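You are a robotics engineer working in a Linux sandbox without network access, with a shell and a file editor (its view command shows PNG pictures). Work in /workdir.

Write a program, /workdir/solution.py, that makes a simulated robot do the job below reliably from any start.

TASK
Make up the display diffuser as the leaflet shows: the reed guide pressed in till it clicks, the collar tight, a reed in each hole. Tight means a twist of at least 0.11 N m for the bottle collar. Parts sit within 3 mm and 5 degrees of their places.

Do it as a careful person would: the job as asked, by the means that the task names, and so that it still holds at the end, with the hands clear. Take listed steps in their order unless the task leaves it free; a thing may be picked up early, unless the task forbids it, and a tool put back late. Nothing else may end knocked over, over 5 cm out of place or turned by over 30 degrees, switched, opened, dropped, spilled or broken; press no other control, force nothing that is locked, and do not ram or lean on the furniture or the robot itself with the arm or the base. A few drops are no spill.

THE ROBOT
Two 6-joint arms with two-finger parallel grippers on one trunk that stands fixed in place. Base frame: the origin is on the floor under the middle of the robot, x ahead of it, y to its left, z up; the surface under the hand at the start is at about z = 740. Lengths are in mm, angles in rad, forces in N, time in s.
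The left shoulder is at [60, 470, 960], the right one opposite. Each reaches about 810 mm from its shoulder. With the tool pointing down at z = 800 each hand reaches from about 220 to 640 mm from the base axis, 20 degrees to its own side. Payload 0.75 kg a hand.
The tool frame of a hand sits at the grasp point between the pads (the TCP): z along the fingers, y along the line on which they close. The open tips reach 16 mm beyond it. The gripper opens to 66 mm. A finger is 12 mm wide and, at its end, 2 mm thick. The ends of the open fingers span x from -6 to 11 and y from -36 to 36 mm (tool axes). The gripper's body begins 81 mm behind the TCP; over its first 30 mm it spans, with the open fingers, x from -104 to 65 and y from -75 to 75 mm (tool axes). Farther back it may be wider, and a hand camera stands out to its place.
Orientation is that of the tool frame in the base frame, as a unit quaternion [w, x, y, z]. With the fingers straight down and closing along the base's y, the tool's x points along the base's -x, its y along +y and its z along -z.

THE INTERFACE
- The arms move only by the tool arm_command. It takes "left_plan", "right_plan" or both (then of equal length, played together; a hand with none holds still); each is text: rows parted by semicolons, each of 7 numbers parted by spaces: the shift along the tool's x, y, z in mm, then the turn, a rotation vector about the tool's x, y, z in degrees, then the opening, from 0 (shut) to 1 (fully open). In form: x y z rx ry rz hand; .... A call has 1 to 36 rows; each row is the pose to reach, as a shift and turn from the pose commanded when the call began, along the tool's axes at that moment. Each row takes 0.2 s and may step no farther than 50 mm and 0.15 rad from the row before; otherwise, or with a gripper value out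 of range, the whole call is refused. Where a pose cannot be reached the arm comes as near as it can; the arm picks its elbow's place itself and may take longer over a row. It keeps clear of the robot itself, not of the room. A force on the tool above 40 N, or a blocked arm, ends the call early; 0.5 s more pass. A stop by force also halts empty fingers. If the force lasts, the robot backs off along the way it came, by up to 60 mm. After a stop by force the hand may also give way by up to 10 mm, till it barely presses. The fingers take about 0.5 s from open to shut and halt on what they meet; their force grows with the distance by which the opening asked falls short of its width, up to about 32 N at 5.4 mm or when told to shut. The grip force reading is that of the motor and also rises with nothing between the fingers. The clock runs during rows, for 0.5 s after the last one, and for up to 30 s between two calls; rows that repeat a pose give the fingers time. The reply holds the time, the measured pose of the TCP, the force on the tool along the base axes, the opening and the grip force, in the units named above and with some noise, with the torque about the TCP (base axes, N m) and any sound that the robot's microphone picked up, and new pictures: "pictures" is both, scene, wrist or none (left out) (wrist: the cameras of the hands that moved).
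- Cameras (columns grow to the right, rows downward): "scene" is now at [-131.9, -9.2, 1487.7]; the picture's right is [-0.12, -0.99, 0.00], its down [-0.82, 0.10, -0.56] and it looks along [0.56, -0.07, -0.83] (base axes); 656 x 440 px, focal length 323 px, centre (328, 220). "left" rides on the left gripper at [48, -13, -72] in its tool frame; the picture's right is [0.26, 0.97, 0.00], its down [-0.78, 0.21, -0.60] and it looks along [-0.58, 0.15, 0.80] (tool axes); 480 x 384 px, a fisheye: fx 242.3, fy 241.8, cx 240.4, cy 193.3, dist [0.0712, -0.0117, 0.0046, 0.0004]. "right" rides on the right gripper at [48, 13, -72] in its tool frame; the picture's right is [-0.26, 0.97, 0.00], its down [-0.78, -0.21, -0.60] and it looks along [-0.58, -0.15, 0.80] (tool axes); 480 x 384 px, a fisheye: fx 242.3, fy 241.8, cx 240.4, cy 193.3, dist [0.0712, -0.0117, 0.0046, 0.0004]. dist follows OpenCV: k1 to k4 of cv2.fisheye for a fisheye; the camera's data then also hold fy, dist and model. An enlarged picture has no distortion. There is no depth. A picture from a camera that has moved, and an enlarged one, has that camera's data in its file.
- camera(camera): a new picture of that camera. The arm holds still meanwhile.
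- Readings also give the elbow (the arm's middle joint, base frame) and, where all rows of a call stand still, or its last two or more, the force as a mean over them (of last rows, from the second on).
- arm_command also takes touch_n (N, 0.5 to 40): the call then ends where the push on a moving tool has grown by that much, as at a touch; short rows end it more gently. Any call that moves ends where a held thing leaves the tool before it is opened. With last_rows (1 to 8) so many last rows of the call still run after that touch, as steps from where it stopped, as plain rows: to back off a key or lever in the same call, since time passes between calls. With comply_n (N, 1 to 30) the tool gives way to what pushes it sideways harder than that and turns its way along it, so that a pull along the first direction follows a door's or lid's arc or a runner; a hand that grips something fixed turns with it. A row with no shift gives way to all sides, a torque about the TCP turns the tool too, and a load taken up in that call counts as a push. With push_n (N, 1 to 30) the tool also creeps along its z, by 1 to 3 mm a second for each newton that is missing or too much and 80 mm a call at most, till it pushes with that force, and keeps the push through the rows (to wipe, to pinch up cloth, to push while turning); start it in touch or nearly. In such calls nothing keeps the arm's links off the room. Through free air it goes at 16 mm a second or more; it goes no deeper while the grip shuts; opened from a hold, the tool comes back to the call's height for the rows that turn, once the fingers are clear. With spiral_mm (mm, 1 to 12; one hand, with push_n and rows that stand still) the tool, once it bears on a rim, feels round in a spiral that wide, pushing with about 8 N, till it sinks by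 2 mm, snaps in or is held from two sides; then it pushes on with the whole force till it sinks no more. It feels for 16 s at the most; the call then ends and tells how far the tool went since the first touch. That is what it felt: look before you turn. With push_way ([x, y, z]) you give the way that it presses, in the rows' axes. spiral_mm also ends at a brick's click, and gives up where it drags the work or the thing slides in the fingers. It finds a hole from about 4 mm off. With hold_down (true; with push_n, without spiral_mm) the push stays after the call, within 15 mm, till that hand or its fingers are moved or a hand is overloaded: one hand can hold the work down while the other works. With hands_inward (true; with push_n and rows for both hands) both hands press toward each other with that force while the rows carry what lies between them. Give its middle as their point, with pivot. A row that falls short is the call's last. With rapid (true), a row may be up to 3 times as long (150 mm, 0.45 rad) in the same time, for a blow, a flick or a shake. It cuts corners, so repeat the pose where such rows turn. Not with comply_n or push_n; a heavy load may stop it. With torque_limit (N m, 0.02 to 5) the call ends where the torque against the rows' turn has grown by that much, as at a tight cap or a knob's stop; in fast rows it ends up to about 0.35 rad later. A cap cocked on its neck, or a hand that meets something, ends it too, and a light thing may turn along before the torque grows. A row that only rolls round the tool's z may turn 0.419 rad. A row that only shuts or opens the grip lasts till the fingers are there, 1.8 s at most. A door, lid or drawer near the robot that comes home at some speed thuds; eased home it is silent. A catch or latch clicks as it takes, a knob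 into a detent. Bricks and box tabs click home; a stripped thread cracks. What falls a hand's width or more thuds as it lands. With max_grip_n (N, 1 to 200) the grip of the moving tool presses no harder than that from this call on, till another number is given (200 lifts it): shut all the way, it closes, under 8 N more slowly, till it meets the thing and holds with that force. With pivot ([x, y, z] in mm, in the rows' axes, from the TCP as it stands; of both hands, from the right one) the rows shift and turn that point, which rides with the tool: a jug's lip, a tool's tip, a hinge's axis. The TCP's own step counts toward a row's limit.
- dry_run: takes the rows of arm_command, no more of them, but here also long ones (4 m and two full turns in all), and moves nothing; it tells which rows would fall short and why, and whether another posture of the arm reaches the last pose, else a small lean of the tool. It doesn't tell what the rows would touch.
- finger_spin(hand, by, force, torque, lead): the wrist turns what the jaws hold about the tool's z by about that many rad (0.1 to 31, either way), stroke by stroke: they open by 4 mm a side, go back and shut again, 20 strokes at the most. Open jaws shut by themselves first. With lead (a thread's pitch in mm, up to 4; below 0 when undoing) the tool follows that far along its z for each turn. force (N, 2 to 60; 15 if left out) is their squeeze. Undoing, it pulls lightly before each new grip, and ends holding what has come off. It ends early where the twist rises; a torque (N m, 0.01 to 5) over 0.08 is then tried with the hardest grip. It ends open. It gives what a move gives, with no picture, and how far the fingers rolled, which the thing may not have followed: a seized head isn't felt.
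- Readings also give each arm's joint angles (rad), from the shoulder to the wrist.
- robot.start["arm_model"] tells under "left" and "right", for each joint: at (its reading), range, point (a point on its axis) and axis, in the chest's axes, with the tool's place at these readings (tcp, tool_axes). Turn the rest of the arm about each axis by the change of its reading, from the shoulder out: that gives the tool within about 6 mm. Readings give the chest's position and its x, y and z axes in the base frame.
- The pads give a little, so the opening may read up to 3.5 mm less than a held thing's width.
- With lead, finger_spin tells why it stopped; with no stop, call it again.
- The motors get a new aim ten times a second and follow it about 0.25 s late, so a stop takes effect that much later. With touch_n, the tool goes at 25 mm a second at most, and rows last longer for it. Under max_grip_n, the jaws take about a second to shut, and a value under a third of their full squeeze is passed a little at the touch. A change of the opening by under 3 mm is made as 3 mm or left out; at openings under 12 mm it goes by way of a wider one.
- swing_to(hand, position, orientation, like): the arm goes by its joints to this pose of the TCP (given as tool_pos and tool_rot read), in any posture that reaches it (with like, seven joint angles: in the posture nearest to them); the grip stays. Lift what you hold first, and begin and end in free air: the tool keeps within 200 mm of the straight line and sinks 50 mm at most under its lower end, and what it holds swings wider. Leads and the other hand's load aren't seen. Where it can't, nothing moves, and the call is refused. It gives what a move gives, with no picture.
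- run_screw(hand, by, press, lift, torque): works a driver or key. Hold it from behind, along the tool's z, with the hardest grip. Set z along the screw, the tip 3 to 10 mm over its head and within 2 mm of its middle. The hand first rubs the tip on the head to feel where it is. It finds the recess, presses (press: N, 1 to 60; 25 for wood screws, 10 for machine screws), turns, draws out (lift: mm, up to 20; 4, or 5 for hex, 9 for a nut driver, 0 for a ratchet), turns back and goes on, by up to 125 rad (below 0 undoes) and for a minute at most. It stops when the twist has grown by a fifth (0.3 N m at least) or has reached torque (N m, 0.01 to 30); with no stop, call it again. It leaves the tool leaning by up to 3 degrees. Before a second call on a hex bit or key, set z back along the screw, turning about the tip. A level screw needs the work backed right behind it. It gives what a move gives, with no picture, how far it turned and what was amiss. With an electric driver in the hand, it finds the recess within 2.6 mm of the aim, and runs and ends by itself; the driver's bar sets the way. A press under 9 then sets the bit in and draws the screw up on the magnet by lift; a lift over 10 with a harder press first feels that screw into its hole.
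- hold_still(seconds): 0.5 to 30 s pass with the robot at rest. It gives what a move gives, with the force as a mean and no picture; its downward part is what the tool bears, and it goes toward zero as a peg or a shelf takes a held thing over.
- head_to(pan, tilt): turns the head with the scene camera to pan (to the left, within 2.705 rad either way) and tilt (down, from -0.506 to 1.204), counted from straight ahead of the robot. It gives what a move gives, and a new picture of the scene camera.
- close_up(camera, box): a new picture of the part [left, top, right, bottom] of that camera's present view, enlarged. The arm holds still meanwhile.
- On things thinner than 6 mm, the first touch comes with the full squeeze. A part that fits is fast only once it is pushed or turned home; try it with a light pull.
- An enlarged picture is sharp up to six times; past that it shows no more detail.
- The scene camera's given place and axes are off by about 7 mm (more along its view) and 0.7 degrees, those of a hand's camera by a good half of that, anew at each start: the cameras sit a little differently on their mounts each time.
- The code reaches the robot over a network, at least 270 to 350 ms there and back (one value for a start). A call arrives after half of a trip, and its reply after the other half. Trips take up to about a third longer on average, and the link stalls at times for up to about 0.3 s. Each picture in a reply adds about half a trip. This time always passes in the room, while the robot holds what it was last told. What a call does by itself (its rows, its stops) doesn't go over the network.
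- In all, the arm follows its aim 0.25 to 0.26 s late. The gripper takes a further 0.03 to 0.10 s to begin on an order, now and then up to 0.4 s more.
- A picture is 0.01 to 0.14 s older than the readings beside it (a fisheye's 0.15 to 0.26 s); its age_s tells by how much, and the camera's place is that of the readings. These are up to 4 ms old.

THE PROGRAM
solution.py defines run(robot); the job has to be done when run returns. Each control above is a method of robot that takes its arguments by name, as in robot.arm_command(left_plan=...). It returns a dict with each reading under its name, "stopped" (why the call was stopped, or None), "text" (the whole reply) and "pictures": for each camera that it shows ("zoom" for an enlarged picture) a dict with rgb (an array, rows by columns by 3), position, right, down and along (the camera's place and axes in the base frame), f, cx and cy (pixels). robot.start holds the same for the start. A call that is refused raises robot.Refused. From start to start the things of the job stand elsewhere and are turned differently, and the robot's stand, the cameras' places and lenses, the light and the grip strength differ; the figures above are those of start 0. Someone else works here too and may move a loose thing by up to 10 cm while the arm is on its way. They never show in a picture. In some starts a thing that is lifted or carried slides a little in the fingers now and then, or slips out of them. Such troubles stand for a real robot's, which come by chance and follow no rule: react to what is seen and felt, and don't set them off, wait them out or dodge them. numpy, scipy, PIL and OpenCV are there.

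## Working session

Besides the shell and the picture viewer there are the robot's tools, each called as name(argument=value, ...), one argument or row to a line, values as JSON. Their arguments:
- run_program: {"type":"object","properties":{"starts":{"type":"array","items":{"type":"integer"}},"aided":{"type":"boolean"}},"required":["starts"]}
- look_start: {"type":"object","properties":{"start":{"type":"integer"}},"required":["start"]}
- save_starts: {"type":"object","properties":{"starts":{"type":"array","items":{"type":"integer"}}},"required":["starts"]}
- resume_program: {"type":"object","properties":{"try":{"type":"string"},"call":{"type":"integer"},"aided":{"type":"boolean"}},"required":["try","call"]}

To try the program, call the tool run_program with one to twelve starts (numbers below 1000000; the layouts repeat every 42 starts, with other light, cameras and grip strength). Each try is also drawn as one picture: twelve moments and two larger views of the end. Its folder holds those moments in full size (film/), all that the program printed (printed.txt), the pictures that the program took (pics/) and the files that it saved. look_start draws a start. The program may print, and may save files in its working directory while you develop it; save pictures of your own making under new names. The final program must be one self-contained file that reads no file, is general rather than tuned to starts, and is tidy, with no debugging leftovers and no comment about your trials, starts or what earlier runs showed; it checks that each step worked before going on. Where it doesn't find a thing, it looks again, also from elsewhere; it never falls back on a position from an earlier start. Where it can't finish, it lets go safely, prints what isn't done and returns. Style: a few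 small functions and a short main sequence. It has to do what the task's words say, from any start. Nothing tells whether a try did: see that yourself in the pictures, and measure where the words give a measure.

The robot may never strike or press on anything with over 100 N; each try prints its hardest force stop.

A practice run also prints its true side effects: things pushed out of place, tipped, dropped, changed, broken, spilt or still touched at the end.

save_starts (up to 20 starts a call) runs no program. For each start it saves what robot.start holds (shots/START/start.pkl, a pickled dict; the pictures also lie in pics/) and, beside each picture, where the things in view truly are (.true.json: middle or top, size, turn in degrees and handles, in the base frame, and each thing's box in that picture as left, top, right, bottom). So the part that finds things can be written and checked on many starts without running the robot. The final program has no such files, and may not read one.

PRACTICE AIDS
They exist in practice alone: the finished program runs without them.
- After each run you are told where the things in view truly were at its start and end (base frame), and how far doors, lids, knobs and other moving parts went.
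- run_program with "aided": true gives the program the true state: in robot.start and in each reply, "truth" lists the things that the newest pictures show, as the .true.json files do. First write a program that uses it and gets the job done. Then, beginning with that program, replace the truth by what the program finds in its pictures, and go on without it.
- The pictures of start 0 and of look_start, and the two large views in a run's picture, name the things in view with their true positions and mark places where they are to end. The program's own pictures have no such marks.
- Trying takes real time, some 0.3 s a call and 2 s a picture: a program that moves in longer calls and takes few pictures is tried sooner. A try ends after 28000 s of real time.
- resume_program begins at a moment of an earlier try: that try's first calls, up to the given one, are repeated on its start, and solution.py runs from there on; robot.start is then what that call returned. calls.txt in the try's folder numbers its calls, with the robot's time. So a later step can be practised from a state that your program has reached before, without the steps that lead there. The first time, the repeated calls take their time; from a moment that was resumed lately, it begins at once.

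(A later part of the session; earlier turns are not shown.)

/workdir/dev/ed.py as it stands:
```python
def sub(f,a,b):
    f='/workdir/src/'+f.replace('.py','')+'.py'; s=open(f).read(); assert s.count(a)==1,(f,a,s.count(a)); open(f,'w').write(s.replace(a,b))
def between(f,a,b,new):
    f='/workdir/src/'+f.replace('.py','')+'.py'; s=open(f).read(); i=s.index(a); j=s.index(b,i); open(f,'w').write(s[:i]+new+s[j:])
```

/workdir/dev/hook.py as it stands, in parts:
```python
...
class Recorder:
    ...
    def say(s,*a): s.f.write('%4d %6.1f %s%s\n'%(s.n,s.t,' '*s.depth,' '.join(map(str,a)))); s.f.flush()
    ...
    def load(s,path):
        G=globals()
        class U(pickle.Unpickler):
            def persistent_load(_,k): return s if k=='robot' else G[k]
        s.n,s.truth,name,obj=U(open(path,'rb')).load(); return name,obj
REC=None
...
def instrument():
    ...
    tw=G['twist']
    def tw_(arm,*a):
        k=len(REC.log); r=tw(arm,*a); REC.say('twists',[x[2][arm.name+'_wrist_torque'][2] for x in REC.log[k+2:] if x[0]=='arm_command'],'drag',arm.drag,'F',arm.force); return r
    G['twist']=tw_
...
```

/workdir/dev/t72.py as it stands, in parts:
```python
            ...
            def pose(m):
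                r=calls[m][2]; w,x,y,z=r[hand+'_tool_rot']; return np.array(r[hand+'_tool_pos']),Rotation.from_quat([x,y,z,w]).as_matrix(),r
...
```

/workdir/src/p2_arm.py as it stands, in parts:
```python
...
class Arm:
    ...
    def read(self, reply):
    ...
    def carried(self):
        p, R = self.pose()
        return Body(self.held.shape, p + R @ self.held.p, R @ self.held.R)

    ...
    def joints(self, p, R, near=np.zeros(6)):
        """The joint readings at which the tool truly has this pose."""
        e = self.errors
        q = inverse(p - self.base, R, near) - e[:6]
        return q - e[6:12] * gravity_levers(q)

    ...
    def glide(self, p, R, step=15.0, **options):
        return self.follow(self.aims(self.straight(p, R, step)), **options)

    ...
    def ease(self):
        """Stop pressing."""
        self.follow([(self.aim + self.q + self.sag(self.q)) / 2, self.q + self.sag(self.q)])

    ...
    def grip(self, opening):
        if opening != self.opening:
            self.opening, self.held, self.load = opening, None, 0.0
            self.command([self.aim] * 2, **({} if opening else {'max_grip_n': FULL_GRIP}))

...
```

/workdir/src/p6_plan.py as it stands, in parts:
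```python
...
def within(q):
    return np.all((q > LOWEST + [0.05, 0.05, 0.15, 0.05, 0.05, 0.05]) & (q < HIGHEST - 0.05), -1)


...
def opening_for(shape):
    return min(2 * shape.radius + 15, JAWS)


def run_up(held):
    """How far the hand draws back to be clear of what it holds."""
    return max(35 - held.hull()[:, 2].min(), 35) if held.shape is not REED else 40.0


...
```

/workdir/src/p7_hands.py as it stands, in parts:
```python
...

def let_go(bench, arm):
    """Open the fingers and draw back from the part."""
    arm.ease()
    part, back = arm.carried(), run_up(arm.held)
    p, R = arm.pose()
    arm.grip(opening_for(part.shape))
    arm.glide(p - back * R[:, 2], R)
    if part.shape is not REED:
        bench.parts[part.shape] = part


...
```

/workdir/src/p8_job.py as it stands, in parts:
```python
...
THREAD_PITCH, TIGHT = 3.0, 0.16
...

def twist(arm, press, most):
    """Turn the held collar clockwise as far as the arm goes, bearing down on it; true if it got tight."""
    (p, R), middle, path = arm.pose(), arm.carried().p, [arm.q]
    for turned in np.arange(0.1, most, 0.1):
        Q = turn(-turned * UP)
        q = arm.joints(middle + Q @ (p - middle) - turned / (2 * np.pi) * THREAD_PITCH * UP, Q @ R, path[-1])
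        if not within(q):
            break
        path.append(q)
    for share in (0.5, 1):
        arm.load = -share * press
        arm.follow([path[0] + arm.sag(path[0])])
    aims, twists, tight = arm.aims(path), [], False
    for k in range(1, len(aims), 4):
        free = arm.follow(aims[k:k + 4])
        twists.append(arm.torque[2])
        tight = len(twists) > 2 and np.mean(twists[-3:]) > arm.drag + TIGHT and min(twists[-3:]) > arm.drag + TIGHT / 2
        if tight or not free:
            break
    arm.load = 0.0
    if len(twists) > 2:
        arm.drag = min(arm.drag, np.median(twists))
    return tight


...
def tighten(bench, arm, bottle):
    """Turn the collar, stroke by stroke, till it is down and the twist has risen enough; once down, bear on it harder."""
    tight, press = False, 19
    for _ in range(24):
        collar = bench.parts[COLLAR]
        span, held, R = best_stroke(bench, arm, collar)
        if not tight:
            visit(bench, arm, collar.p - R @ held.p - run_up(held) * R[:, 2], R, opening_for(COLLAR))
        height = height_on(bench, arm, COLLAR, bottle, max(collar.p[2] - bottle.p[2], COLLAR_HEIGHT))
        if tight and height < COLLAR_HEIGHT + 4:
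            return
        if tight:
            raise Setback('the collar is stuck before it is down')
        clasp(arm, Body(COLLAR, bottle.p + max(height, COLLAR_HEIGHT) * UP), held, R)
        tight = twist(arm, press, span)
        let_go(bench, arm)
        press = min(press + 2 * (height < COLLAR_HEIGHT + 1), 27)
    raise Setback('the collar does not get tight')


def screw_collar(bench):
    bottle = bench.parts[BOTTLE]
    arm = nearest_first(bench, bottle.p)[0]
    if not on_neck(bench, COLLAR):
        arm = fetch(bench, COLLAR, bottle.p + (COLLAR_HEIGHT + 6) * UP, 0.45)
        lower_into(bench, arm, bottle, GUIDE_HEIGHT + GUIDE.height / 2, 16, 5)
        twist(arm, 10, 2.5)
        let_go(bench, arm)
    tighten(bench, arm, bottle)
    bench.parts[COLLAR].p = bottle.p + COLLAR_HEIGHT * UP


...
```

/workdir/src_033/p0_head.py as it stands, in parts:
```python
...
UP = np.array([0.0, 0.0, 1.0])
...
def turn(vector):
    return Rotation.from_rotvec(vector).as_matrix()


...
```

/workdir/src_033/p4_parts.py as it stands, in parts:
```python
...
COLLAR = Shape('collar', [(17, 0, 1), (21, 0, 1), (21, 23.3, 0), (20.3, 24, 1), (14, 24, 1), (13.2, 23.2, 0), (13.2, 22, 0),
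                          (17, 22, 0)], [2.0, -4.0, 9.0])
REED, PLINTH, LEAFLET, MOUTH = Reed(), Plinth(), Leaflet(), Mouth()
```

```bash
cd /workdir; for d in runs/039_* runs/038_* runs/037_*; do n=$(grep -c "twists" $d/trace.txt); echo "$d n=$n $(grep twists $d/trace.txt | tail -2 | sed -e 's/.*twists//' -e 's/F \[.* \([0-9.]*\) *\]/Fz \1/' | tr '\n' '|')"; done; cd dev; python3 - <<'E'
import pickle,glob
for d in sorted(glob.glob('../runs/039_*')):
    L=pickle.load(open(d+'/log.pkl','rb'))
    g=[max(x[2]['left_grip_force'],x[2]['right_grip_force']) for x in L if x[0]=='arm_command']
    import numpy as np
    print(d,np.percentile(g,[80,95,100]))
E
```

```text
runs/039_start126 n=5  [0.08, 0.11, 0.12, 0.1, 0.11, 0.1, 0.05, 0.07, 0.12, 0.09, 0.07, 0.13] drag 0.07500000000000001 Fz 15.2| [0.22, 0.3, 0.24] drag 0.07500000000000001 Fz 15.7|
runs/039_start127 n=5  [0.04, 0.06, 0.08, 0.07, 0.01, 0.08, 0.09, 0.09, 0.05, 0.09, 0.07, 0.11] drag 0.07 Fz 13.3| [0.19, 0.26, 0.29] drag 0.07 Fz 13.1|
runs/039_start129 n=5  [0.08, 0.14, 0.1, 0.12, 0.11, 0.11, 0.08, 0.17, 0.13, 0.13, 0.1, 0.13] drag 0.09 Fz 14.5| [0.21, 0.34, 0.32] drag 0.09 Fz 14.9|
runs/039_start130 n=10  [0.07, 0.07, 0.07, 0.09, 0.05] drag 0.05 Fz 15.8| [0.04, 0.03, 0.09, 0.11, 0.08] drag 0.05 Fz 13.8|
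runs/039_start132 n=5  [0.06, 0.11, 0.05, 0.08, 0.1, 0.06, 0.08, 0.08, 0.06, 0.09, 0.08, 0.08] drag 0.065 Fz 16.6| [0.05, 0.06, 0.21, 0.21, 0.25, 0.25] drag 0.065 Fz |
runs/039_start135 n=4  [0.11, 0.12, 0.1, 0.05, 0.06, 0.06, 0.08, 0.08, 0.1, 0.09, 0.08, 0.08] drag 0.07 Fz 15.4| [0.09, 0.09, 0.06, 0.14, 0.11, 0.07, 0.07, 0.12, 0.11, 0.24, 0.29, 0.36] drag 0.07 Fz 13.4|
runs/039_start137 n=5  [0.09, 0.07, 0.07, 0.05, 0.05, 0.05, 0.05, 0.09, 0.07, 0.14, 0.19, 0.23] drag 0.055 Fz 13.8| [0.24, 0.23, 0.22] drag 0.055 Fz 15.6|
runs/039_start138 n=4  [0.04, 0.08, 0.09, 0.08, 0.05, 0.04, 0.06, 0.08, 0.05, 0.04, 0.05, 0.03] drag 0.05 Fz 15.1| [0.1, 0.07, 0.06, 0.07, 0.04, 0.03, 0.05, 0.05, 0.23, 0.29, 0.24] drag 0.05 Fz 13.5|
runs/039_start141 n=5  [0.06, 0.06, 0.07, 0.04, 0.04, 0.04, 0.04, 0.07, 0.02, 0.05, 0.04, 0.14] drag 0.03 Fz 9.6| [0.24, 0.25, 0.3] drag 0.03 Fz 13.3|
runs/039_start143 n=5  [0.01, 0.05, 0.09, 0.07, 0.11, 0.09, 0.12, 0.07, 0.11, 0.14, 0.32, 0.25] drag 0.07 Fz 14.2| [0.29, 0.27, 0.25] drag 0.07 Fz 15.6|
runs/039_start144 n=4  [0.09, 0.07, 0.07, 0.11, 0.06, 0.12, 0.06, 0.14, 0.07, 0.05, 0.1, 0.03] drag 0.055 Fz 14.9| [0.05, 0.07, 0.04, 0.05, 0.08, 0.1, 0.03, 0.03, 0.11, 0.22, 0.22, 0.23] drag 0.055 Fz |
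runs/039_start145 n=4  [0.12, 0.13, 0.08, 0.11, 0.08, 0.06, 0.11, 0.06, 0.09, 0.06, 0.09, 0.08] drag 0.08499999999999999 Fz 14.4| [0.07, 0.11, 0.13, 0.08, 0.06, 0.09, 0.09, 0.06, 0.11, 0.24, 0.27, 0.3] drag 0.08499999999999999 Fz 17.3|
runs/038_start100 n=5  [0.07, 0.13, 0.07, 0.1, 0.13, 0.11, 0.09, 0.12, 0.11, 0.07, 0.08, 0.13] drag 0.1 Fz 16.2| [0.1, 0.08, 0.2, 0.28, 0.27, 0.26] drag 0.1 Fz 14.4|
runs/038_start86 n=10  [0.06, 0.11, 0.1, 0.11, 0.22] drag 0.07 Fz 16.1| [0.3, 0.32, 0.4] drag 0.07 Fz |
runs/038_start88 n=11  [0.04, 0.17, 0.08, 0.35, 0.27] drag 0.05 Fz | [0.34, 0.3, 0.34] drag 0.05 Fz 15.1|
runs/038_start89 n=5  [0.1, 0.08, 0.06, 0.11, 0.11, 0.12, 0.06, 0.05, 0.08, 0.2, 0.18, 0.27] drag 0.07 Fz 13.4| [0.31, 0.23, 0.25] drag 0.07 Fz 16.3|
runs/038_start91 n=5  [0.05, 0.01, 0.08, 0.11, 0.09, 0.08, 0.08, 0.09, 0.13, 0.07, 0.25, 0.23] drag 0.065 Fz 12.7| [0.26, 0.27, 0.31] drag 0.065 Fz 16.8|
runs/038_start92 n=4  [0.06, 0.06, 0.07, 0.08, 0.12, 0.07, 0.07, 0.07, 0.07, 0.07, 0.06, 0.08] drag 0.07 Fz 14.4| [0.05, 0.06, 0.07, 0.07, 0.07, 0.05, 0.11, 0.06, 0.12, 0.23, 0.23, 0.29] drag 0.07 Fz 14.5|
runs/038_start93 n=4  [0.12, 0.1, 0.09, 0.08, 0.15, 0.13, 0.11, 0.08, 0.12, 0.15, 0.07, 0.1] drag 0.09 Fz 13.5| [0.1, 0.12, 0.09, 0.1, 0.14, 0.13, 0.12, 0.08, 0.12, 0.27, 0.28, 0.26] drag 0.09 Fz 11.4|
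runs/038_start94 n=4  [0.06, 0.09, 0.11, 0.1, 0.09, 0.08, 0.1, 0.05, 0.11, 0.07, 0.04, 0.06] drag 0.065 Fz 13.3| [0.08, 0.1, 0.1, 0.05, 0.12, 0.1, 0.12, 0.07, 0.07, 0.2, 0.26, 0.23] drag 0.065 Fz 13.6|
runs/038_start96 n=4  [0.05, 0.05, 0.07, 0.04, 0.04, 0.1, 0.04, 0.04, 0.08, 0.07, 0.01, 0.08] drag 0.05 Fz 17.1| [0.03, 0.04, 0.09, 0.08, 0.03, 0.07, 0.07, 0.09, 0.18, 0.27, 0.27] drag 0.05 Fz 13.8|
runs/038_start97 n=4  [0.1, 0.12, 0.1, 0.06, 0.11, 0.1, 0.05, 0.06, 0.1, 0.08, 0.07, 0.11] drag 0.095 Fz 16.9| [0.05, 0.1, 0.07, 0.11, 0.1, 0.09, 0.09, 0.1, 0.21, 0.25, 0.32] drag 0.095 Fz 14.1|
runs/038_start98 n=7  [0.08, 0.08, 0.09, 0.08, 0.1, 0.09, 0.06] drag 0.08 Fz 17.4| [0.06, 0.06, 0.07, 0.05, 0.21, 0.26, 0.27] drag 0.07 Fz 17.5|
runs/038_start99 n=5  [0.04, 0.01, 0.1, 0.04, 0.02, 0.06, 0.08, 0.03, 0.1, 0.04, 0.04, 0.06] drag 0.03 Fz 12.2| [0.12, 0.21, 0.26] drag 0.03 Fz 12.8|
runs/037_start54 n=0 
../runs/039_start126 [33.  33.4 33.8]
../runs/039_start127 [28.  28.3 28.7]
../runs/039_start129 [27.  27.3 27.8]
../runs/039_start130 [32.9 33.3 33.7]
../runs/039_start132 [33.  33.3 33.7]
../runs/039_start135 [30.  30.4 30.8]
../runs/039_start137 [32.9 33.3 33.6]
../runs/039_start138 [30.  30.3 30.8]
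../runs/039_start141 [28.  28.4 28.9]
../runs/039_start143 [29.  29.3 30. ]
../runs/039_start144 [33.  33.4 33.9]
../runs/039_start145 [32.9 33.3 33.7]
```

```bash
cd /workdir; cat src/p4_parts.py src/p5_bench.py
```

```text
# ---------------------------------------------------------------- the parts

class Shape:
    """A turned part, given by the corners (radius, height, sharp) of its section, counter-clockwise.

    grips are the heights above its middle at which the pads may take it, the best first.
    """

    def __init__(self, name, corners, grips, weight=0.0):
        corners = np.array(corners, float)
        self.name, self.grips, self.weight = name, grips, weight
        self.height, self.radius = corners[:, 1].max(), corners[:, 0].max()
        self.section, self.sharp = corners[:, :2] - [0, self.height / 2], corners[:, 2] > 0
        self.sides = np.roll(self.section, -1, 0) - self.section
        self.outward = unit(self.sides)[:, ::-1] * [1, -1]
        self.solid = np.zeros((1000, 400), np.uint8)
        cv2.fillPoly(self.solid, [np.int32(10 * self.section + [0, 500])], 1)
        self.solid = cv2.erode(self.solid, np.ones((3, 3)))
        self.corners = self.rings(16)[0].reshape(-1, 3)
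        self.size, self.foot = np.hypot(self.radius, self.height / 2), -self.height / 2 * UP

    def distance(self, points):
        return np.maximum(np.hypot(points[..., 0], points[..., 1]) - self.radius, np.abs(points[..., 2]) - self.height / 2)

    def holds(self, points):
        rows, columns = np.clip(10 * points[..., 2] + 500, 0, 999), np.minimum(10 * length(points[..., :2]), 399)
        return self.solid[rows.astype(int), columns.astype(int)] > 0

    def rings(self, count):
        """Points and tangents round every corner of the section."""
        out, tangents = circle([0, 0, 0], 1, count)
        points = self.section[:, None, :1] * out + self.section[:, None, 1:] * UP
        return points, np.broadcast_to(tangents, points.shape), out

    def edges(self, eye):
        """The outline and the sharp corners that an eye sees; all in the part's own frame."""
        points, tangents, out = self.rings(40)
        normals = self.outward[:, None, :1] * out + self.outward[:, None, 1:] * UP
        after, before = (np.sum(n * (eye - points), -1) > 0 for n in (normals, np.roll(normals, 1, 0)))
        shown = ((after != before) | (after & self.sharp[:, None])) & (self.section[:, :1] > 0)
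        pieces = [(points[shown], tangents[shown])]
        for (r, z), (dr, dz), (nr, nz) in zip(self.section, self.sides, self.outward):
            graze = (r * nr - nz * (eye[2] - z)) / (nr * length(eye[:2]) + 1e-9)
            for swing in (1, -1) if nr > 0.1 and abs(graze) < 1 and np.hypot(dr, dz) > 2 else ():
                way = heading(bearing(eye) + swing * np.arccos(graze))
                count = int(8 * np.hypot(dr, dz) / self.radius) + 1
                pieces.append(line(r * way + z * UP, (r + dr) * way + (z + dz) * UP, count))
        points, tangents = joined(pieces)
        sight = points[:, None] + unit(eye - points)[:, None] * np.geomspace(0.7, 2.5 * self.radius, 40)[:, None]
        free = ~self.holds(sight).any(1)
        return points[free], tangents[free]


class Reed(Shape):
    """A thin rod."""

    def __init__(self):
        super().__init__('reed', [(1.5, z, 0) for z in range(0, 201, 20)], [92.0])

    def edges(self, eye):
        side = self.radius * unit(np.cross(UP, eye))
        return joined([line(k * side + self.foot, k * side - self.foot, 100) for k in (1, -1)] +
                      [line(k * self.foot - 0.7 * side, k * self.foot + 0.7 * side, 5) for k in (1, -1)])


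class Plinth(Block):
    """The block with the round recess; its frame lies in the middle of the recess's floor."""

    name, size = 'plinth', 70.0

    def __init__(self):
        super().__init__((-45, 45), (-60, 60), (-7, 17))

    def edges(self, eye):
        top = self.corners[[1, 5, 7, 3]]
        pieces = [circle(17 * UP, RECESS_RADIUS, 48)]
        for a, b in zip(np.roll(top, 1, 0), top):
            pieces.append(line(a, b, 24))
            if np.cross(b - a, UP) @ unit(eye - a) > 0.15:
                pieces += [line(a - 24 * UP, b - 24 * UP, 16), line(a, a - 24 * UP, 5), line(b, b - 24 * UP, 5)]
        return joined(pieces)


class Leaflet(Block):
    """The standing card; its frame lies in the middle of its lower edge, with z up its face."""

    name, lean = 'leaflet', turn([0, 0.48, 0])
    face = np.array([(0, -210, 0), (0, 210, 0), (0, 210, 303), (0, -210, 303)])

    def __init__(self):
        super().__init__((0, 200), (-210, 210), (-100, 303))

    def edges(self, eye):
        return joined([line(a, b, 30) for a, b in zip(np.roll(self.face, 1, 0), self.face)])


class Mouth:
    """The top of the closed bottle: the collar's ring and the guide's five holes, from the middle of the guide's face."""

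    name, size, holes = 'holes', 24.0, circle([0, 0, 0], 8.5, 5)[0]

    def edges(self, eye):
        points, tangents = COLLAR.edges(eye + 10 * UP)
        return joined([(points - 10 * UP, tangents)] + [circle(hole, 3.5, 24) for hole in self.holes])


BOTTLE = Shape('bottle', [(0, 0, 0), (27, 0, 0), (28, 1.5, 0), (28, 17.4, 1), (28, 41.8, 1), (28, 56.2, 0), (23.2, 64.2, 0),
                          (16, 69, 1), (16, 86, 1), (13.6, 86, 1), (13.6, 40, 0), (0, 40, 0)], [-8.0, 0.0, 35.0], 2.5)
GUIDE = Shape('reed guide', [(0, 7, 0), (11.1, 7, 1), (11.1, 0, 1), (11.9, 0, 1), (12.6, 7, 1), (15, 7, 1), (15, 15, 1),
                             (0, 15, 0)], [3.5, -2.0, 7.0, -5.5])
COLLAR = Shape('collar', [(17, 0, 1), (21, 0, 1), (21, 23.3, 0), (20.3, 24, 1), (14, 24, 1), (13.2, 23.2, 0), (13.2, 22, 0),
                          (17, 22, 0)], [2.0, -4.0, 9.0])
REED, PLINTH, LEAFLET, MOUTH = Reed(), Plinth(), Leaflet(), Mouth()

# ---------------------------------------------------------------- the bench

PLATFORM_TOP = 836.0


def find_platform(view):
    """The robot's own platform, which reaches over the table's edge."""
    x, y = np.meshgrid(np.arange(130, 230, 0.5), np.arange(-300, 300, 10.0))
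    pixels = view.project(np.stack([x, y, 0 * x + PLATFORM_TOP], -1))
    profile = np.median(view.sample(view.tone, pixels), 0)
    slope = length(profile[8:] - profile[:-8])
    rise = np.argmax(slope > min(0.5 * slope.max(), 1.0))
    return Body(Block((-600, 0), (-900, 900), (-200, 0)), [x[0, 4 + rise + slope[rise:rise + 12].argmax()], 0, PLATFORM_TOP])


def find_leaflet(view, board):
    """Try the card's outline at all places behind the board, and fit the one that is palest inside."""
    points, tangents = LEAFLET.edges(None)
    pale = cv2.blur(np.log(view.rgb[..., 2] + np.float32(20)), (3, 3))
    places = board.centre + box(np.arange(100, 400, 10), np.arange(-250, 251, 10), TABLE)
    tried = []
    for yaw in np.arange(-0.7, 0.71, 0.04):
        R = turn(yaw * UP) @ LEAFLET.lean
        inner, outer = (view.project(places[:, None] + (points + k * np.cross([1, 0, 0], tangents)) @ R.T) for k in (8, -8))
        step = np.clip(view.sample(pale, inner) - view.sample(pale, outer), -0.3, 0.3)
        merits = np.sum(step * view.shows(inner) * view.shows(outer) * np.repeat([1, 2, 1, 1], 30), 1)
        tried.append((merits.max(), yaw, places[merits.argmax()]))
    _, yaw, place = max(tried)
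    fit = fit_edges([view], LEAFLET.edges, place, turn(yaw * UP) @ LEAFLET.lean, [6, 6, 0.1, 0.001, 0.001, 0.03], (4, 3, 2))
    return Body(LEAFLET, fit.p, fit.R)


class Bench:
    """The table with all that is known to be on it."""

    def __init__(self, scene, arms):
        self.scene, self.board, self.arms = scene, scene.board, arms
        self.platform, self.leaflet = find_platform(scene.view), find_leaflet(scene.view, self.board)
        self.table = Body(Block((-2000, 2000), (-2000, 2000), (0, TABLE)), [0, 0, 0])
        self.felt = Body(Block((-95, 95), (-310, 310), (0, FELT)), self.board.centre, self.board.R)
        self.rails = [Body(Block((-54, 54), (-5, 5), (0, 12)), self.board.at(0, y, FELT), self.board.R) for y in (-135, -245)]
        self.plinth = Body(PLINTH, self.board.seat, self.board.R)
        self.rims = [self.felt.at(box((-97, 97), (y - 6, y + 6), (TABLE, FELT))) for y in (-308, 308)]
        self.parts, self.sure, self.mouth = {}, False, None
        self.lying, self.standing, self.missed = [], [], []

    def tiles(self):
        """Enlarged pictures of the table round the board."""
        return [self.scene.picture(self.board.at(40, y, TABLE), 230) for y in (0, -300, 300)]

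    def shift_plinth(self, shift):
        """Take note that the plinth has moved, with all that stands on it."""
        for body in filter(None, [*self.parts.values(), *self.standing, self.mouth]):
            if length((body.p - self.plinth.p)[:2]) < RECESS_RADIUS:
                body.p = body.p + shift
        self.plinth.p = self.plinth.p + shift

    def things(self, but=()):
        every = [self.table, self.felt, self.platform, self.leaflet, self.plinth, *self.rails, *self.parts.values(),
                 *self.lying, *self.standing]
        return [body for body in every if body not in but]

    def room(self, points, but=()):
        """How far each point is from the nearest thing."""
        return np.min([body.distance(points) for body in self.things(but)], 0)

    def floor(self, points):
        """The height of what bears a thing at each of these points."""
        heights = np.full(np.shape(points)[:-1], TABLE)
        for body in (self.felt, *self.rails, self.plinth):
            top = body.hull()[:, 2].max()
            heights = np.where(body.distance(points * (1 - UP) + (top - 1) * UP) < 0, top, heights)
        return np.where(length((points - self.plinth.p)[..., :2]) < RECESS_RADIUS, RECESS_FLOOR, heights)

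    def fallen(self, part):
        """About where a part lies that has dropped from here."""
        below = [other.hull()[:, 2].max() - 7 for other in self.parts.values() if length((other.p - part.p)[:2]) < 10]
        return Body(part.shape, np.r_[part.p[:2], max([self.floor(part.p), *below]) + part.shape.height / 2])

    def map_of(self, views, z, known):
        """The table as these pictures show it, in cells of a millimetre: places, colours, and where nothing known lies."""
        known = [*known, *self.rims, self.leaflet.at(1.03 * LEAFLET.face - 8 * UP)]
        x, y = np.meshgrid(np.arange(self.platform.p[0] - 15, self.board.centre[0] + 300),
                           np.arange(-520, 520) + self.board.centre[1], indexing='ij')
        places = np.stack([x, y, 0 * x + z], -1)
        tone, seen = np.zeros(places.shape, np.float32), np.zeros(x.shape, bool)
        for view in views:
            pixels = view.project(places)
            shown = view.without(known).shows(pixels) & (self.platform.distance(view.on_level(pixels, PLATFORM_TOP - 1)) > 2)
            tone[shown & ~seen] = view.sample(view.tone, pixels[shown & ~seen])
            seen |= shown
        return places, tone, cv2.erode(np.uint8(seen), np.ones((3, 3))) > 0

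    def spots(self, views):
        """Places where edges run every way and nothing known lies, the plainest first."""
        known = [self.plinth, *self.rails, *self.parts.values(), *self.lying]
        places, tone, seen = self.map_of(views, FELT + 11, [body.hull() for body in known])
        dx, dy = (cv2.Sobel(tone, -1, *order) / 8 for order in ((1, 0), (0, 1)))
        weight = seen / (np.sqrt((dx * dx + dy * dy).sum(2)) + 0.5) ** 1.5
        xx, xy, yy = (cv2.GaussianBlur(np.float32((a * b).sum(2) * weight), (0, 0), 9)
                      for a, b in ((dx, dx), (dx, dy), (dy, dy)))
        strength = (xx + yy) / 2 - np.hypot((xx - yy) / 2, xy)
        peaks = (strength == cv2.dilate(strength, np.ones((31, 31)))) & (strength > 0.04)
        return places[peaks][np.argsort(-strength[peaks])]

    def resting(self, view, shape, point, far):
        """The best fit of a part that lies any way up within so many mm of where this point is seen."""
        pixel, slack = view.project(point), shape.radius / 13
        floor = max(self.floor(point), point[2] - shape.size)
        steps = np.arange(-far, far + 0.1, 1.3 * slack)
        bodies = [Body(shape, view.on_level(pixel, floor - (shape.corners @ R[2]).min()), R) for R in ANY_AXES]
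        return search([view], bodies, box(steps, steps, 0), slack, [3, 3, 3, 0.1, 0.1, 0.1], 12)

    def guesses(self, views, shape, count):
        """Where these pictures may show a part, the likeliest first."""
        fits, found = [], []
        for spot in self.spots(views)[:count]:
            view = min(views, key=lambda view: length(view.project(spot) - view.size / 2))
            fits.append(self.resting(view.without([body.hull() for body in self.parts.values()]), shape, spot,
                                     shape.height / 2 + 8))
        for body in sorted(fits, key=lambda body: -body.merit):
            clear = min(thing.distance(body.p) for thing in (self.leaflet, self.platform, *self.parts.values())) > 5
            if body.merit > 1 and clear and all(length(body.p - other.p) > 20 for other in found):
                found.append(body)
        return found

    def laid(self, view, ends):
        """The reed that is seen between two points, laid on what bears it."""
        pixels, along = view.project(ends), np.linspace(-1, 1, 81)[:, None]
        rises = np.arange(-30, 30.1, 0.5)
        for _ in range(3):
            floor = self.floor(ends.mean(0) + along * (ends[1] - ends[0]) / 2)[:, None]
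            heights = np.max(floor - along * rises, 0) + REED.radius
            ends = view.on_level(pixels, heights.min() + rises[heights.argmin()] * np.array([[-1], [1]]))
        return Body(REED, ends.mean(0), frame(unit(ends[1] - ends[0])))

    def reeds_in(self, views):
        """The reeds that these pictures show lying about, the plainest first."""
        rims = [self.felt.at(box((x - 4, x + 4), (-310, 310), (TABLE, FELT))) for x in (-94, 94)]
        places, tone, seen = self.map_of(views, FELT + 8, rims + [body.hull() for body in self.standing])
        span, middle, ridges, found = int(length(seen.shape)), np.array(seen.shape) / 2, [], []
        for way in np.radians(np.arange(0, 180, 1.5)):
            axes = turn(way * UP)[:2, :2]
            to_map = np.column_stack([axes, middle - axes @ [span / 2, span / 2]])
            bright, shown = (cv2.warpAffine(image, to_map[::-1], (span, span), flags=cv2.INTER_LINEAR + cv2.WARP_INVERSE_MAP)
                             for image in (tone[..., 0], np.float32(seen)))
            bright = cv2.blur(bright, (7, 1))
            ridge = np.clip(bright - np.maximum(np.roll(bright, 3, 0), np.roll(bright, -3, 0)), -0.1, 0.6) * shown / 0.6
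            merit = (3.5 * cv2.blur(ridge, (201, 1)) * 201 - 2.5 * cv2.blur(ridge, (261, 1)) * 261) / 201
            for row, column in np.argwhere((merit > 0.2) & (merit == cv2.dilate(merit, np.ones((9, 101))))):
                ridges.append((merit[row, column], way, *(to_map @ [column, row, 1])))
        for merit, way, x, y in sorted(ridges, reverse=True)[:200]:
            reed = self.laid(views[0], places[0, 0] + [x, y, 0] + np.outer([-100, 100], heading(way)))
            points = reed.at(line(REED.foot, -REED.foot, 50)[0])
            reed.merit = merit - sum(share * np.mean(other.distance(points) < 6)
                                     for share, others in ((1, found), (0.3, self.missed)) for other in others)
            if reed.merit > 0.2:
                found.append(reed)
        return sorted(found, key=lambda reed: -reed.merit)
```

```bash
cd /workdir/dev; cp -r ../src ../src_039; python3 - <<'E'
from ed import sub
sub('p7_hands','''def let_go(bench, arm):
    """Open the fingers and draw back from the part."""
    arm.ease()
    part, back = arm.carried(), run_up(arm.held)
    p, R = arm.pose()
    arm.grip(opening_for(part.shape))
    arm.glide(p - back * R[:, 2], R)
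    if part.shape is not REED:
        bench.parts[part.shape] = part
''','''def draw_back(arm, held):
    """Open the fingers and draw back from what they held in this way."""
    p, R = arm.pose()
    arm.grip(opening_for(held.shape))
    arm.glide(p - run_up(held) * R[:, 2], R)


def let_go(bench, arm):
    """Leave the held part where it is."""
    arm.ease()
    if arm.held.shape is not REED:
        bench.parts[arm.held.shape] = arm.carried()
    draw_back(arm, arm.held)
''')
sub('p8_job','''def twist(arm, press, most):
    """Turn the held collar clockwise as far as the arm goes, bearing down on it; true if it got tight."""
    (p, R), middle, path = arm.pose(), arm.carried().p, [arm.q]
    for turned in np.arange(0.1, most, 0.1):
        Q = turn(-turned * UP)
        q = arm.joints(middle + Q @ (p - middle) - turned / (2 * np.pi) * THREAD_PITCH * UP, Q @ R, path[-1])
        if not within(q):
            break
        path.append(q)
    for share in (0.5, 1):
''','''def screw_path(arm, middle, most):
    """The joint angles that turn the hand clockwise down the thread, by so much or as far as the arm goes."""
    (p, R), path = arm.pose(), [arm.q]
    for turned in np.arange(0.1, most, 0.1):
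        Q = turn(-turned * UP)
        q = arm.joints(middle + Q @ (p - middle) - turned / (2 * np.pi) * THREAD_PITCH * UP, Q @ R, path[-1])
        if not within(q):
            break
        path.append(q)
    return path


def twist(bench, arm, press, most):
    """Give the held collar a turn on the neck, bearing down on it, and leave it there; true if it got tight."""
    held, bench.parts[COLLAR], arm.held = arm.held, arm.carried(), None
    path = screw_path(arm, bench.parts[COLLAR].p, most)
    for share in (0.5, 1):
''')
sub('p8_job','''        if tight or not free:
            break
    arm.load = 0.0
    if len(twists) > 2:
        arm.drag = min(arm.drag, np.median(twists))
    return tight
''','''        if tight or not free or abs(arm.width - arm.span) > 3:
            break
    if len(twists) > 2:
        arm.drag = min(arm.drag, np.median(twists))
    arm.load = 0.0
    arm.ease()
    draw_back(arm, held)
    return tight
''')
sub('p8_job','''        tight = twist(arm, press, span)
        let_go(bench, arm)
''','''        tight = twist(bench, arm, press, span)
''')
sub('p8_job','''        twist(arm, 10, 2.5)
        let_go(bench, arm)
''','''        twist(bench, arm, 10, 2.5)
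''')
s=open('hook.py').read()
s=s.replace("def tw_(arm,*a):\n        k=len(REC.log); r=tw(arm,*a); REC.say('twists',[x[2][arm.name+'_wrist_torque'][2] for x in REC.log[k+2:] if x[0]=='arm_command']","def tw_(bench,arm,*a):\n        k=len(REC.log); r=tw(bench,arm,*a); REC.say('twists',[x[2][arm.name+'_wrist_torque'][2] for x in REC.log[k+2:-3] if x[0]=='arm_command']")
open('hook.py','w').write(s)
E
grep -n "def tw_" -A2 hook.py; cat x3.py; cat mk.sh; python3 t72.py 039 | tail -70; cat t72.py
```

```text
102:    def tw_(bench,arm,*a):
103-        k=len(REC.log); r=tw(bench,arm,*a); REC.say('twists',[x[2][arm.name+'_wrist_torque'][2] for x in REC.log[k+2:-3] if x[0]=='arm_command'],'drag',arm.drag,'F',arm.force); return r
104-    G['twist']=tw_

RESUME='/workdir/runs/033_start54/state_561.pkl'
adv0=Arm.advance
def advance(self, shift, *a, **options):
    if not options: return adv0(self,shift,*a)
    p,R=self.pose(self.goal); foot=self.held.at(REED.foot); F=np.array([unit(R[:,2]*[1,1,0]),R[:,1]])
    REC.say('steer',(self.q-self.goal)*1e3,F@self.off(p,R,foot),F@self.off(p,R))
    r=adv0(self,shift,*a,**options)
    REC.say('steer',(self.q-self.goal)*1e3,F@self.off(p,R,foot),F@self.off(p,R),'END')
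    return r
Arm.advance=advance
#!/bin/bash
cd /workdir; f=""; for e in "$@"; do f="$f dev/$e.py"; done
cat src/p*.py dev/hook.py $f > solution.py; python3 -m py_compile solution.py
n tilt0 tilt1 tilt2 drop lean | drift f,y | rot f,y | moved f,y | creep f,y | w gf
39_start127   1.0   0.0   0.0   0.0  21.0  90.4  -0.1   2.7  -0.1  -0.5   0.5  -0.9   0.1   0.3   3.2   2.9
39_start132   1.0   0.0   0.0   0.0  16.0  88.9  -0.6  -0.5   0.3   0.2  -0.5   0.9  -0.3   0.9   3.2   4.7
39_start132   2.0   0.0   0.0   0.0  15.0  88.7  -0.8   0.7   0.4   0.3  -0.9  -0.5  -0.2   0.3   3.2   4.2
39_start132   4.0   0.0   0.0   0.0  17.0  89.0   0.8  -0.5  -0.0   0.1   0.0   0.0  -0.0   0.4   3.2   4.2
39_start145   1.0   1.0   0.0   0.0  22.0  81.6   1.0   1.6   0.0  -0.2  -0.8  -0.6  -0.1   0.5   3.1   4.2
39_start126   1.0   0.0   1.0   1.0  18.0  91.8   1.0  -2.7   0.0   0.4  -1.7   2.5  -0.1   0.2   3.2   4.4
39_start126   4.0   1.0   1.0   1.0  16.0  91.5   0.7  -1.6   0.3   0.4   1.4  -0.3   0.0  -1.4   3.2   4.2
39_start126   5.0   1.0   1.0   1.0  18.0  91.9   1.9  -1.9  -0.1   0.6   0.3   1.4   0.1  -1.4   3.2   4.2
39_start127   3.0   0.0   1.0   1.0  21.0  90.1   0.2   1.0   0.0  -0.0   1.7   1.0   0.1   0.3   3.2   3.4
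39_start127   5.0   1.0   1.0   1.0  17.0  90.2  -0.1   1.3   0.3  -0.2   1.2   1.9  -0.1   0.1   3.2   4.0
39_start129   1.0   0.0   1.0   1.0  13.0  90.4  -0.7  -0.7   0.4   0.2   1.0  -1.7  -0.1  -0.9   3.3   3.9
39_start129   2.0   0.0   1.0   1.0  14.0  90.3  -0.9  -2.5   0.6   0.5  -0.3  -1.4   0.1  -1.1   3.3   3.8
39_start129   5.0   1.0   1.0   1.0  11.0  90.4  -0.9  -3.9   0.9   0.2   0.0   0.0  -0.3   0.4   3.3   3.1
39_start132   3.0   1.0   2.0   1.0  15.0  89.2   0.2  -0.3   0.0   0.4   0.8   2.7   0.1  -0.8   3.2   3.9
39_start135   2.0   0.0   1.0   1.0  20.0  90.6   0.6  -0.5   0.1  -0.2   1.4   0.0  -0.1  -0.1   3.1   3.9
39_start135   3.0   1.0   1.0   1.0  20.0  90.2   0.8  -1.1   0.4  -0.3   1.4  -0.0  -0.2  -0.6   3.1   3.8
39_start135   5.0   0.0   1.0   1.0  19.0  90.3   1.6   0.3   0.0   0.3  -2.1   0.8  -0.1   0.0   3.1   4.0
39_start137   4.0   1.0   1.0   1.0  24.0  87.8   1.3  -0.0  -0.0  -0.4   0.0   0.0  -0.3   0.1   3.0   4.1
39_start137   5.0   1.0   1.0   1.0  23.0  87.3   0.6   2.6   0.2  -0.6   0.5  -0.9  -0.1   0.3   3.0   4.7
39_start138   1.0   0.0   1.0   1.0  19.0  91.6   0.5   2.4   0.1  -0.2  -1.3   1.5  -0.0   0.4   3.0   4.0
39_start138   3.0   0.0   1.0   1.0  21.0  92.2  -0.7   1.8   0.1  -0.6   1.4  -0.1   0.2   1.0   3.3   3.9
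39_start138   5.0   0.0   0.0   1.0  19.0  90.6   1.7   1.4  -0.1  -0.5   0.2   2.8  -0.1   0.4   3.0   4.5
39_start141   2.0   0.0   1.0   1.0  17.0  90.4   0.3   1.6   0.1  -0.3  -1.8  -0.8  -0.1   0.2   3.1   3.4
39_start141   4.0   0.0   1.0   1.0  20.0  90.2   0.1   0.5  -0.1  -0.4  -1.7   1.4  -0.4  -0.4   3.1   4.0
39_start141   5.0   1.0   1.0   1.0  19.0  90.7   0.8   1.3  -0.3   0.2   1.2  -2.7  -0.3   0.4   3.1   3.0
39_start143   1.0   0.0   1.0   1.0  22.0  88.0  -1.0   1.4   0.0  -0.5   1.0   2.0  -0.2   1.0   3.2   3.5
39_start143   2.0   0.0   1.0   1.0  22.0  90.1   0.4   1.9   0.0  -0.3   0.6  -0.8   0.2   0.3   3.2   3.8
39_start143   5.0   0.0   1.0   1.0  22.0  91.4  -0.9   1.1   0.1  -0.7   1.0   2.0  -0.3   0.2   3.2   3.2
39_start144   2.0   0.0   1.0   1.0  23.0  87.1  -0.2   3.0   0.1  -0.5  -0.3  -1.4  -0.1   0.2   3.0   4.2
39_start144   3.0   0.0   1.0   1.0  23.0  87.2   1.7   1.3  -0.1  -0.3  -0.3  -1.4  -0.3  -0.3   3.0   4.3
39_start144   4.0   0.0   1.0   1.0  22.0  87.2   1.0   1.7   0.1  -0.5   0.8   0.5  -0.1  -0.4   3.0   4.1
39_start144   5.0   1.0   1.0   1.0  22.0  87.8  -0.6   2.8  -0.4  -0.4   0.8  -3.1  -0.1   0.2   3.0   4.3
39_start145   2.0   0.0   1.0   1.0  19.0  87.3   0.7   1.4   0.1   0.3   0.4  -2.2  -0.2  -1.4   3.1   3.8
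39_start145   3.0   0.0   1.0   1.0  20.0  87.1   0.7   0.0   0.1   0.3   1.4  -0.2   0.0   0.0   3.1   4.6
39_start126   2.0   0.0   1.0   2.0  19.0  91.5   0.5  -3.0   0.0   0.4   2.2   0.3  -0.0   0.6   3.2   5.0
39_start126   3.0   0.0   2.0   2.0  18.0  91.9   0.3  -2.3   0.1   0.6  -1.6   2.5  -0.2   0.9   3.2   4.2
39_start127   2.0   0.0   1.0   2.0  20.0  89.8   1.0   0.8   0.1  -0.2  -0.3   4.5  -0.4   0.8   3.2   3.8
39_start127   4.0   0.0   2.0   2.0  18.0  89.8  -0.5   1.4   0.2   0.1   2.6   1.5  -0.3  -0.2   3.2   3.8
39_start129   3.0   0.0   2.0   2.0  14.0  90.9   0.4  -1.3   0.1   0.2   1.5  -2.6  -0.3  -1.9   3.3   3.6
39_start129   4.0   1.0   2.0   2.0  12.0  90.6  -0.5  -1.9   0.4   0.2   2.8  -0.6  -0.1  -1.0   3.3   3.5
39_start132   5.0   0.0   2.0   2.0  16.0  89.0  -0.4  -0.1  -0.0   0.4   0.2   3.6   0.1  -0.8   3.2   3.9
39_start135   1.0   1.0   2.0   2.0  19.0  89.9  -0.1  -1.7   0.0  -0.1   1.4  -1.4  -0.2  -0.2   3.1   3.9
39_start135   4.0   0.0   2.0   2.0  20.0  90.4   1.0  -0.5   0.1   0.2  -2.1  -2.1  -0.1  -0.1   3.1   3.9
39_start137   1.0   0.0   2.0   2.0  24.0  87.9  -0.7   1.2   0.1  -0.2   1.7   1.0  -0.1   0.0   3.0   4.2
39_start137   2.0   1.0   2.0   2.0  23.0  86.9   1.4   1.3  -0.2  -0.5   0.4   1.4  -0.1   0.0   3.0   4.7
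39_start137   3.0   1.0   2.0   2.0  24.0  86.6   0.5   0.4   0.1  -0.9  -2.4   2.0  -0.2  -0.0   3.0   4.5
39_start138   2.0   0.0   2.0   2.0  20.0  91.8  -1.2   1.5   0.2  -0.3   0.2   2.8  -0.1   0.4   3.3   4.0
39_start141   1.0   0.0   2.0   2.0  19.0  90.1   0.1   0.9   0.2   0.1   1.2  -2.7  -0.2   0.6   3.1   3.8
39_start141   3.0   0.0   2.0   2.0  15.0  89.6  -1.2  -0.1  -0.1   0.2   2.7   1.3  -0.1   0.2   3.1   3.4
39_start143   4.0   0.0   2.0   2.0  24.0  91.3  -1.6   2.9   0.1  -0.4   1.0  -3.0  -0.1   0.3   3.2   3.6
39_start144   1.0   0.0   2.0   2.0  23.0  87.3   0.5   2.6  -0.2  -0.3  -1.7   2.5  -0.1  -0.2   3.0   4.0
39_start145   4.0   0.0   2.0   2.0  20.0  86.9   0.3   1.2   0.2   0.1  -1.9  -2.6  -0.2   1.0   3.1   3.9
39_start138   4.0   0.0   3.0   3.0  19.0  90.5   0.8   3.0   0.1  -0.5  -1.4   0.1  -0.1  -0.7   3.0   4.1
39_start145   5.0   1.0   3.0   3.0  19.0  87.1   0.9   1.2   0.0   0.2  -0.4  -2.8  -0.0   0.7   3.1   4.5
39_start143   3.0   1.0   6.0   6.0  20.0  90.5   0.9   2.4   0.2  -0.7   2.0  -1.0  -0.1   0.2   3.2   3.3
from lib import *
rows=[]
for pat in sys.argv[1:]:
  for d in sorted(glob.glob('/workdir/runs/%s_start*'%pat)):
    try: log=pickle.load(open(d+'/log.pkl','rb'))
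    except Exception: continue
    calls={r['n']:(k,kw,r) for k,kw,r in log if k!='mark'}
    hand=None
    for l in open(d+'/trace.txt'):
        n=int(l.split()[0]) if l[:4].strip().isdigit() else None
        if ' stand_reed(' in l: hand='left' if '(left' in l else 'right'; head=l
        if hand and ' poise ' in l: n0=n
        if hand and ' went ' in l: n1=n
        if hand and 'grip(%s, 14)'%hand in l:
            def pose(m):
                r=calls[m][2]; w,x,y,z=r[hand+'_tool_rot']; return np.array(r[hand+'_tool_pos']),Rotation.from_quat([x,y,z,w]).as_matrix(),r
            p0,R0,r0=pose(n0); p1,R1,r1=pose(n-1); p2,R2,r2=pose(n)
            a=[o for o in r1['truth'] if o['name']=='diffuser reed' and o['tilt']<30]; b=[o for o in r2['truth'] if o['name']=='diffuser reed' and o['tilt']<30]
            c=[o for o in pose(n+2)[2]['truth'] if o['name']=='diffuser reed' and o['tilt']<30]
            hi=[k for k,o in enumerate(a) if o['centre'][2]>864]
            if hi and len(a)==len(b)==len(c):
                k=hi[0]; y=unit(R1[:,1]*[1,1,0]); f=np.cross(y,UP); f*=np.sign(f@R1[:,2]); F=np.array([f,y])
                hole=R0.T@(-100*UP)
                dr=F@(p1+R1@hole-p0-R0@hole); rot=np.degrees(F@np.cross(turn_of(R1@R0.T),UP))
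                mv=F@(np.array(c[k]['centre'])-a[k]['centre'])
                rows.append((d[-11:],len(a),a[k]['tilt'],b[k]['tilt'],c[k]['tilt'],a[k]['centre'][2]-860,np.degrees(angle(R1[:,2],-UP)),*dr,*rot,*mv,*(F@(p2-p1)),r1[hand+'_gripper_width'],r1[hand+'_grip_force']))
            hand=None
print('n tilt0 tilt1 tilt2 drop lean | drift f,y | rot f,y | moved f,y | creep f,y | w gf')
for r in sorted(rows,key=lambda r:r[4]): print(r[0],' '.join('%5.1f'%v for v in r[1:]))
```

```bash
cd /workdir; grep -n -E "stand_reed|fit (sight_reed|find_holes|misplacement)|poise|went|grip\(" runs/039_start143/trace.txt | awk -F: '$1>395' | cut -c1-210 | sed -n 1,200p | grep -A22 "stand_reed" | sed -n 40,75p; cat dev/t74.py; cd dev; python3 t74.py 039 | tail -20
```

```text
482: 622 1154.5  grip(right, 14) -> 
484: 625 1159.8  fit misplacement 1 holes@[386.4 -83.7 850.5] tilt 0.0 m4.4 s0.77 n179 d [ 0.1  0.  -0. ]  0.2s
489: 626 1159.8  fit misplacement 1 holes@[386.3 -83.7 850.5] tilt 0.1 m4.3 s0.74 n171 d [-0.  0. -0.]  0.2s
493: 627 1162.7   grip(right, 18.00) -> 
497: 636 1182.2    poise right tries 1 miss [-0.35 -0.88 -1.31] F [ 0.2 -0.3  2.9] q [ 0.3   0.29  2.28 -0.03  0.55  1.88]
499: 640 1186.5     went [-0.37  0.11 -6.2 ] F [ 2.1 -0.3  1. ] w 18.4
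500: 641 1187.8    grip(right, 0) -> 
501: 643 1190.8 stand_reed(right, left, holes@[386.3 -83.7 850.5] tilt 0.0 m11.7 s0.57 n590, [-6.9 -5.   0. ])
505: 650 1206.1    fit misplacement 1 holes@[386.2 -83.8 850.5] tilt 0.0 m3.6 s0.85 n143 d [-0.2 -0.  -0. ]  0.2s
506: 650 1206.1    fit misplacement 1 plinth@[386.  -83.  756.1] tilt 0.0 m1.4 s1.00 n48 d [0.4 1.2 0.1] TRUE [387.0, -83.0, 761.0] tilt 0 yaw -91.0 0.1s
507: 650 1206.1    fit misplacement 1 holes@[385.7 -85.2 850.5] tilt 0.0 m2.0 s0.71 n108 d [-0.5 -1.4 -0. ]  0.1s
509: 650 1206.1   fit sight_reed 2 reed@[ 359.2 -112.5  976.2] tilt 0.3 m8.2 s0.85 n328 d [-11.7 -13.1  -1.8]  0.4s
511: 654 1216.2  poise right tries 3 miss [-0.12  0.13 -0.32] F [-0.3 -0.1  1. ] q [ 0.88  0.03  2.29 -0.03 -0.78  0.01]
513: 669 1232.0   went [ -1.45   0.6  -22.92] F [0.7 0.6 1.5] w 2.2
514: 672 1242.9  grip(right, 14) -> 
516: 675 1248.2  fit misplacement 1 holes@[386.3 -83.7 850.5] tilt 0.0 m4.0 s0.76 n172 d [ 0.1  0.  -0. ]  0.2s
521: 676 1248.2  fit misplacement 1 holes@[386.3 -83.8 850.5] tilt 0.0 m3.4 s0.82 n131 d [ 0. -0. -0.]  0.2s
525: 677 1251.0   grip(right, 18.00) -> 
529: 687 1273.0    poise right tries 2 miss [-0.31  0.76  0.13] F [0.2 0.2 2.1] q [ 0.29  0.33  2.2  -0.03  0.59  1.87]
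531: 691 1277.2     went [-0.6 -0.4 -5.8] F [-0.1 -0.2  1.7] w 18.4
532: 692 1278.6    grip(right, 0) -> 
533: 694 1281.6 stand_reed(right, left, holes@[386.3 -83.8 850.5] tilt 0.0 m11.7 s0.57 n590, [-6.9  5.   0. ])
537: 701 1297.2    fit misplacement 1 holes@[386.2 -83.8 850.5] tilt 0.0 m2.5 s0.91 n100 d [-0.1 -0.  -0. ]  0.2s
538: 701 1297.2    fit misplacement 1 plinth@[386.1 -82.8 756. ] tilt 0.0 m1.4 s1.00 n47 d [ 0.4  1.4 -0. ] TRUE [387.0, -83.0, 761.0] tilt 0 yaw -91.0 0.1s
539: 701 1297.2    fit misplacement 1 holes@[385.7 -85.1 850.5] tilt 0.0 m2.1 s0.71 n109 d [-0.4 -1.4 -0. ]  0.1s
541: 701 1297.2   fit sight_reed 2 reed@[ 359.8 -113.2  977.1] tilt 0.6 m8.0 s0.86 n328 d [-12.2 -13.   -1.8]  0.4s
543: 706 1309.3  poise right tries 4 miss [-0.24  0.44 -1.04] F [-0.6  0.5  1.9] q [ 0.9   0.03  2.3  -0.03 -0.79  0.01]
545: 721 1325.1   went [  0.04  -1.5  -21.55] F [-0.9  0.8  2.5] w 2.2
546: 724 1336.0  grip(right, 14) -> 
548: 727 1341.2  fit misplacement 1 holes@[386.2 -83.8 850.5] tilt 0.0 m3.1 s0.80 n130 d [ 0.1  0.  -0. ]  0.2s
exec(open('/workdir/dev/t66.py').read().split("T=np.array")[0])
T=np.array([r[1:] for r in rows])
for t in range(0,7):
    S=T[T[:,3]==t]
    if len(S): print('tilt',t,'n',len(S),'drop %.1f'%S[:,1].mean(),'tilt0 %.1f'%S[:,2].mean(),'r0 %.1f+-%.1f'%(S[:,4].mean(),S[:,4].std()),'r1 %.1f+-%.1f'%(S[:,5].mean(),S[:,5].std()), np.sort(S[:,5]).round(1) if t>2 else '')
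for lo,hi in ((0,7.5),(7.5,8.2),(8.2,8.8),(8.8,9.5),(9.5,12)):
    S=T[(T[:,4]>=lo)&(T[:,4]<hi)]; print('r0',lo,hi,np.bincount(S[:,3].astype(int)))
for lo,hi in ((0,17),(17,19),(19,21),(21,23),(23,40)):
    S=T[(T[:,1]>=lo)&(T[:,1]<hi)]; print('drop',lo,hi,np.bincount(S[:,3].astype(int)))
tilt 0 n 6 drop 18.3 tilt0 0.2 r0 7.6+-0.5 r1 7.8+-0.8 
tilt 1 n 29 drop 19.4 tilt0 0.3 r0 7.5+-0.7 r1 7.8+-1.2 
tilt 2 n 17 drop 19.1 tilt0 0.3 r0 8.0+-0.8 r1 8.5+-1.3 
tilt 3 n 2 drop 19.0 tilt0 0.5 r0 8.2+-1.0 r1 8.6+-1.4 [ 7.2 10. ]
tilt 6 n 1 drop 20.0 tilt0 1.0 r0 10.3+-0.0 r1 10.4+-0.0 [10.4]
r0 0 7.5 [ 3 13  6  1]
r0 7.5 8.2 [ 2 11  2]
r0 8.2 8.8 [1 2 7]
r0 8.8 9.5 [0 3 2 1]
r0 9.5 12 [0 0 0 0 0 0 1]
drop 0 17 [2 4 5]
drop 17 19 [1 4 2]
drop 19 21 [ 1 10  5  2  0  0  1]
drop 21 23 [2 7]
drop 23 40 [0 4 5]
```

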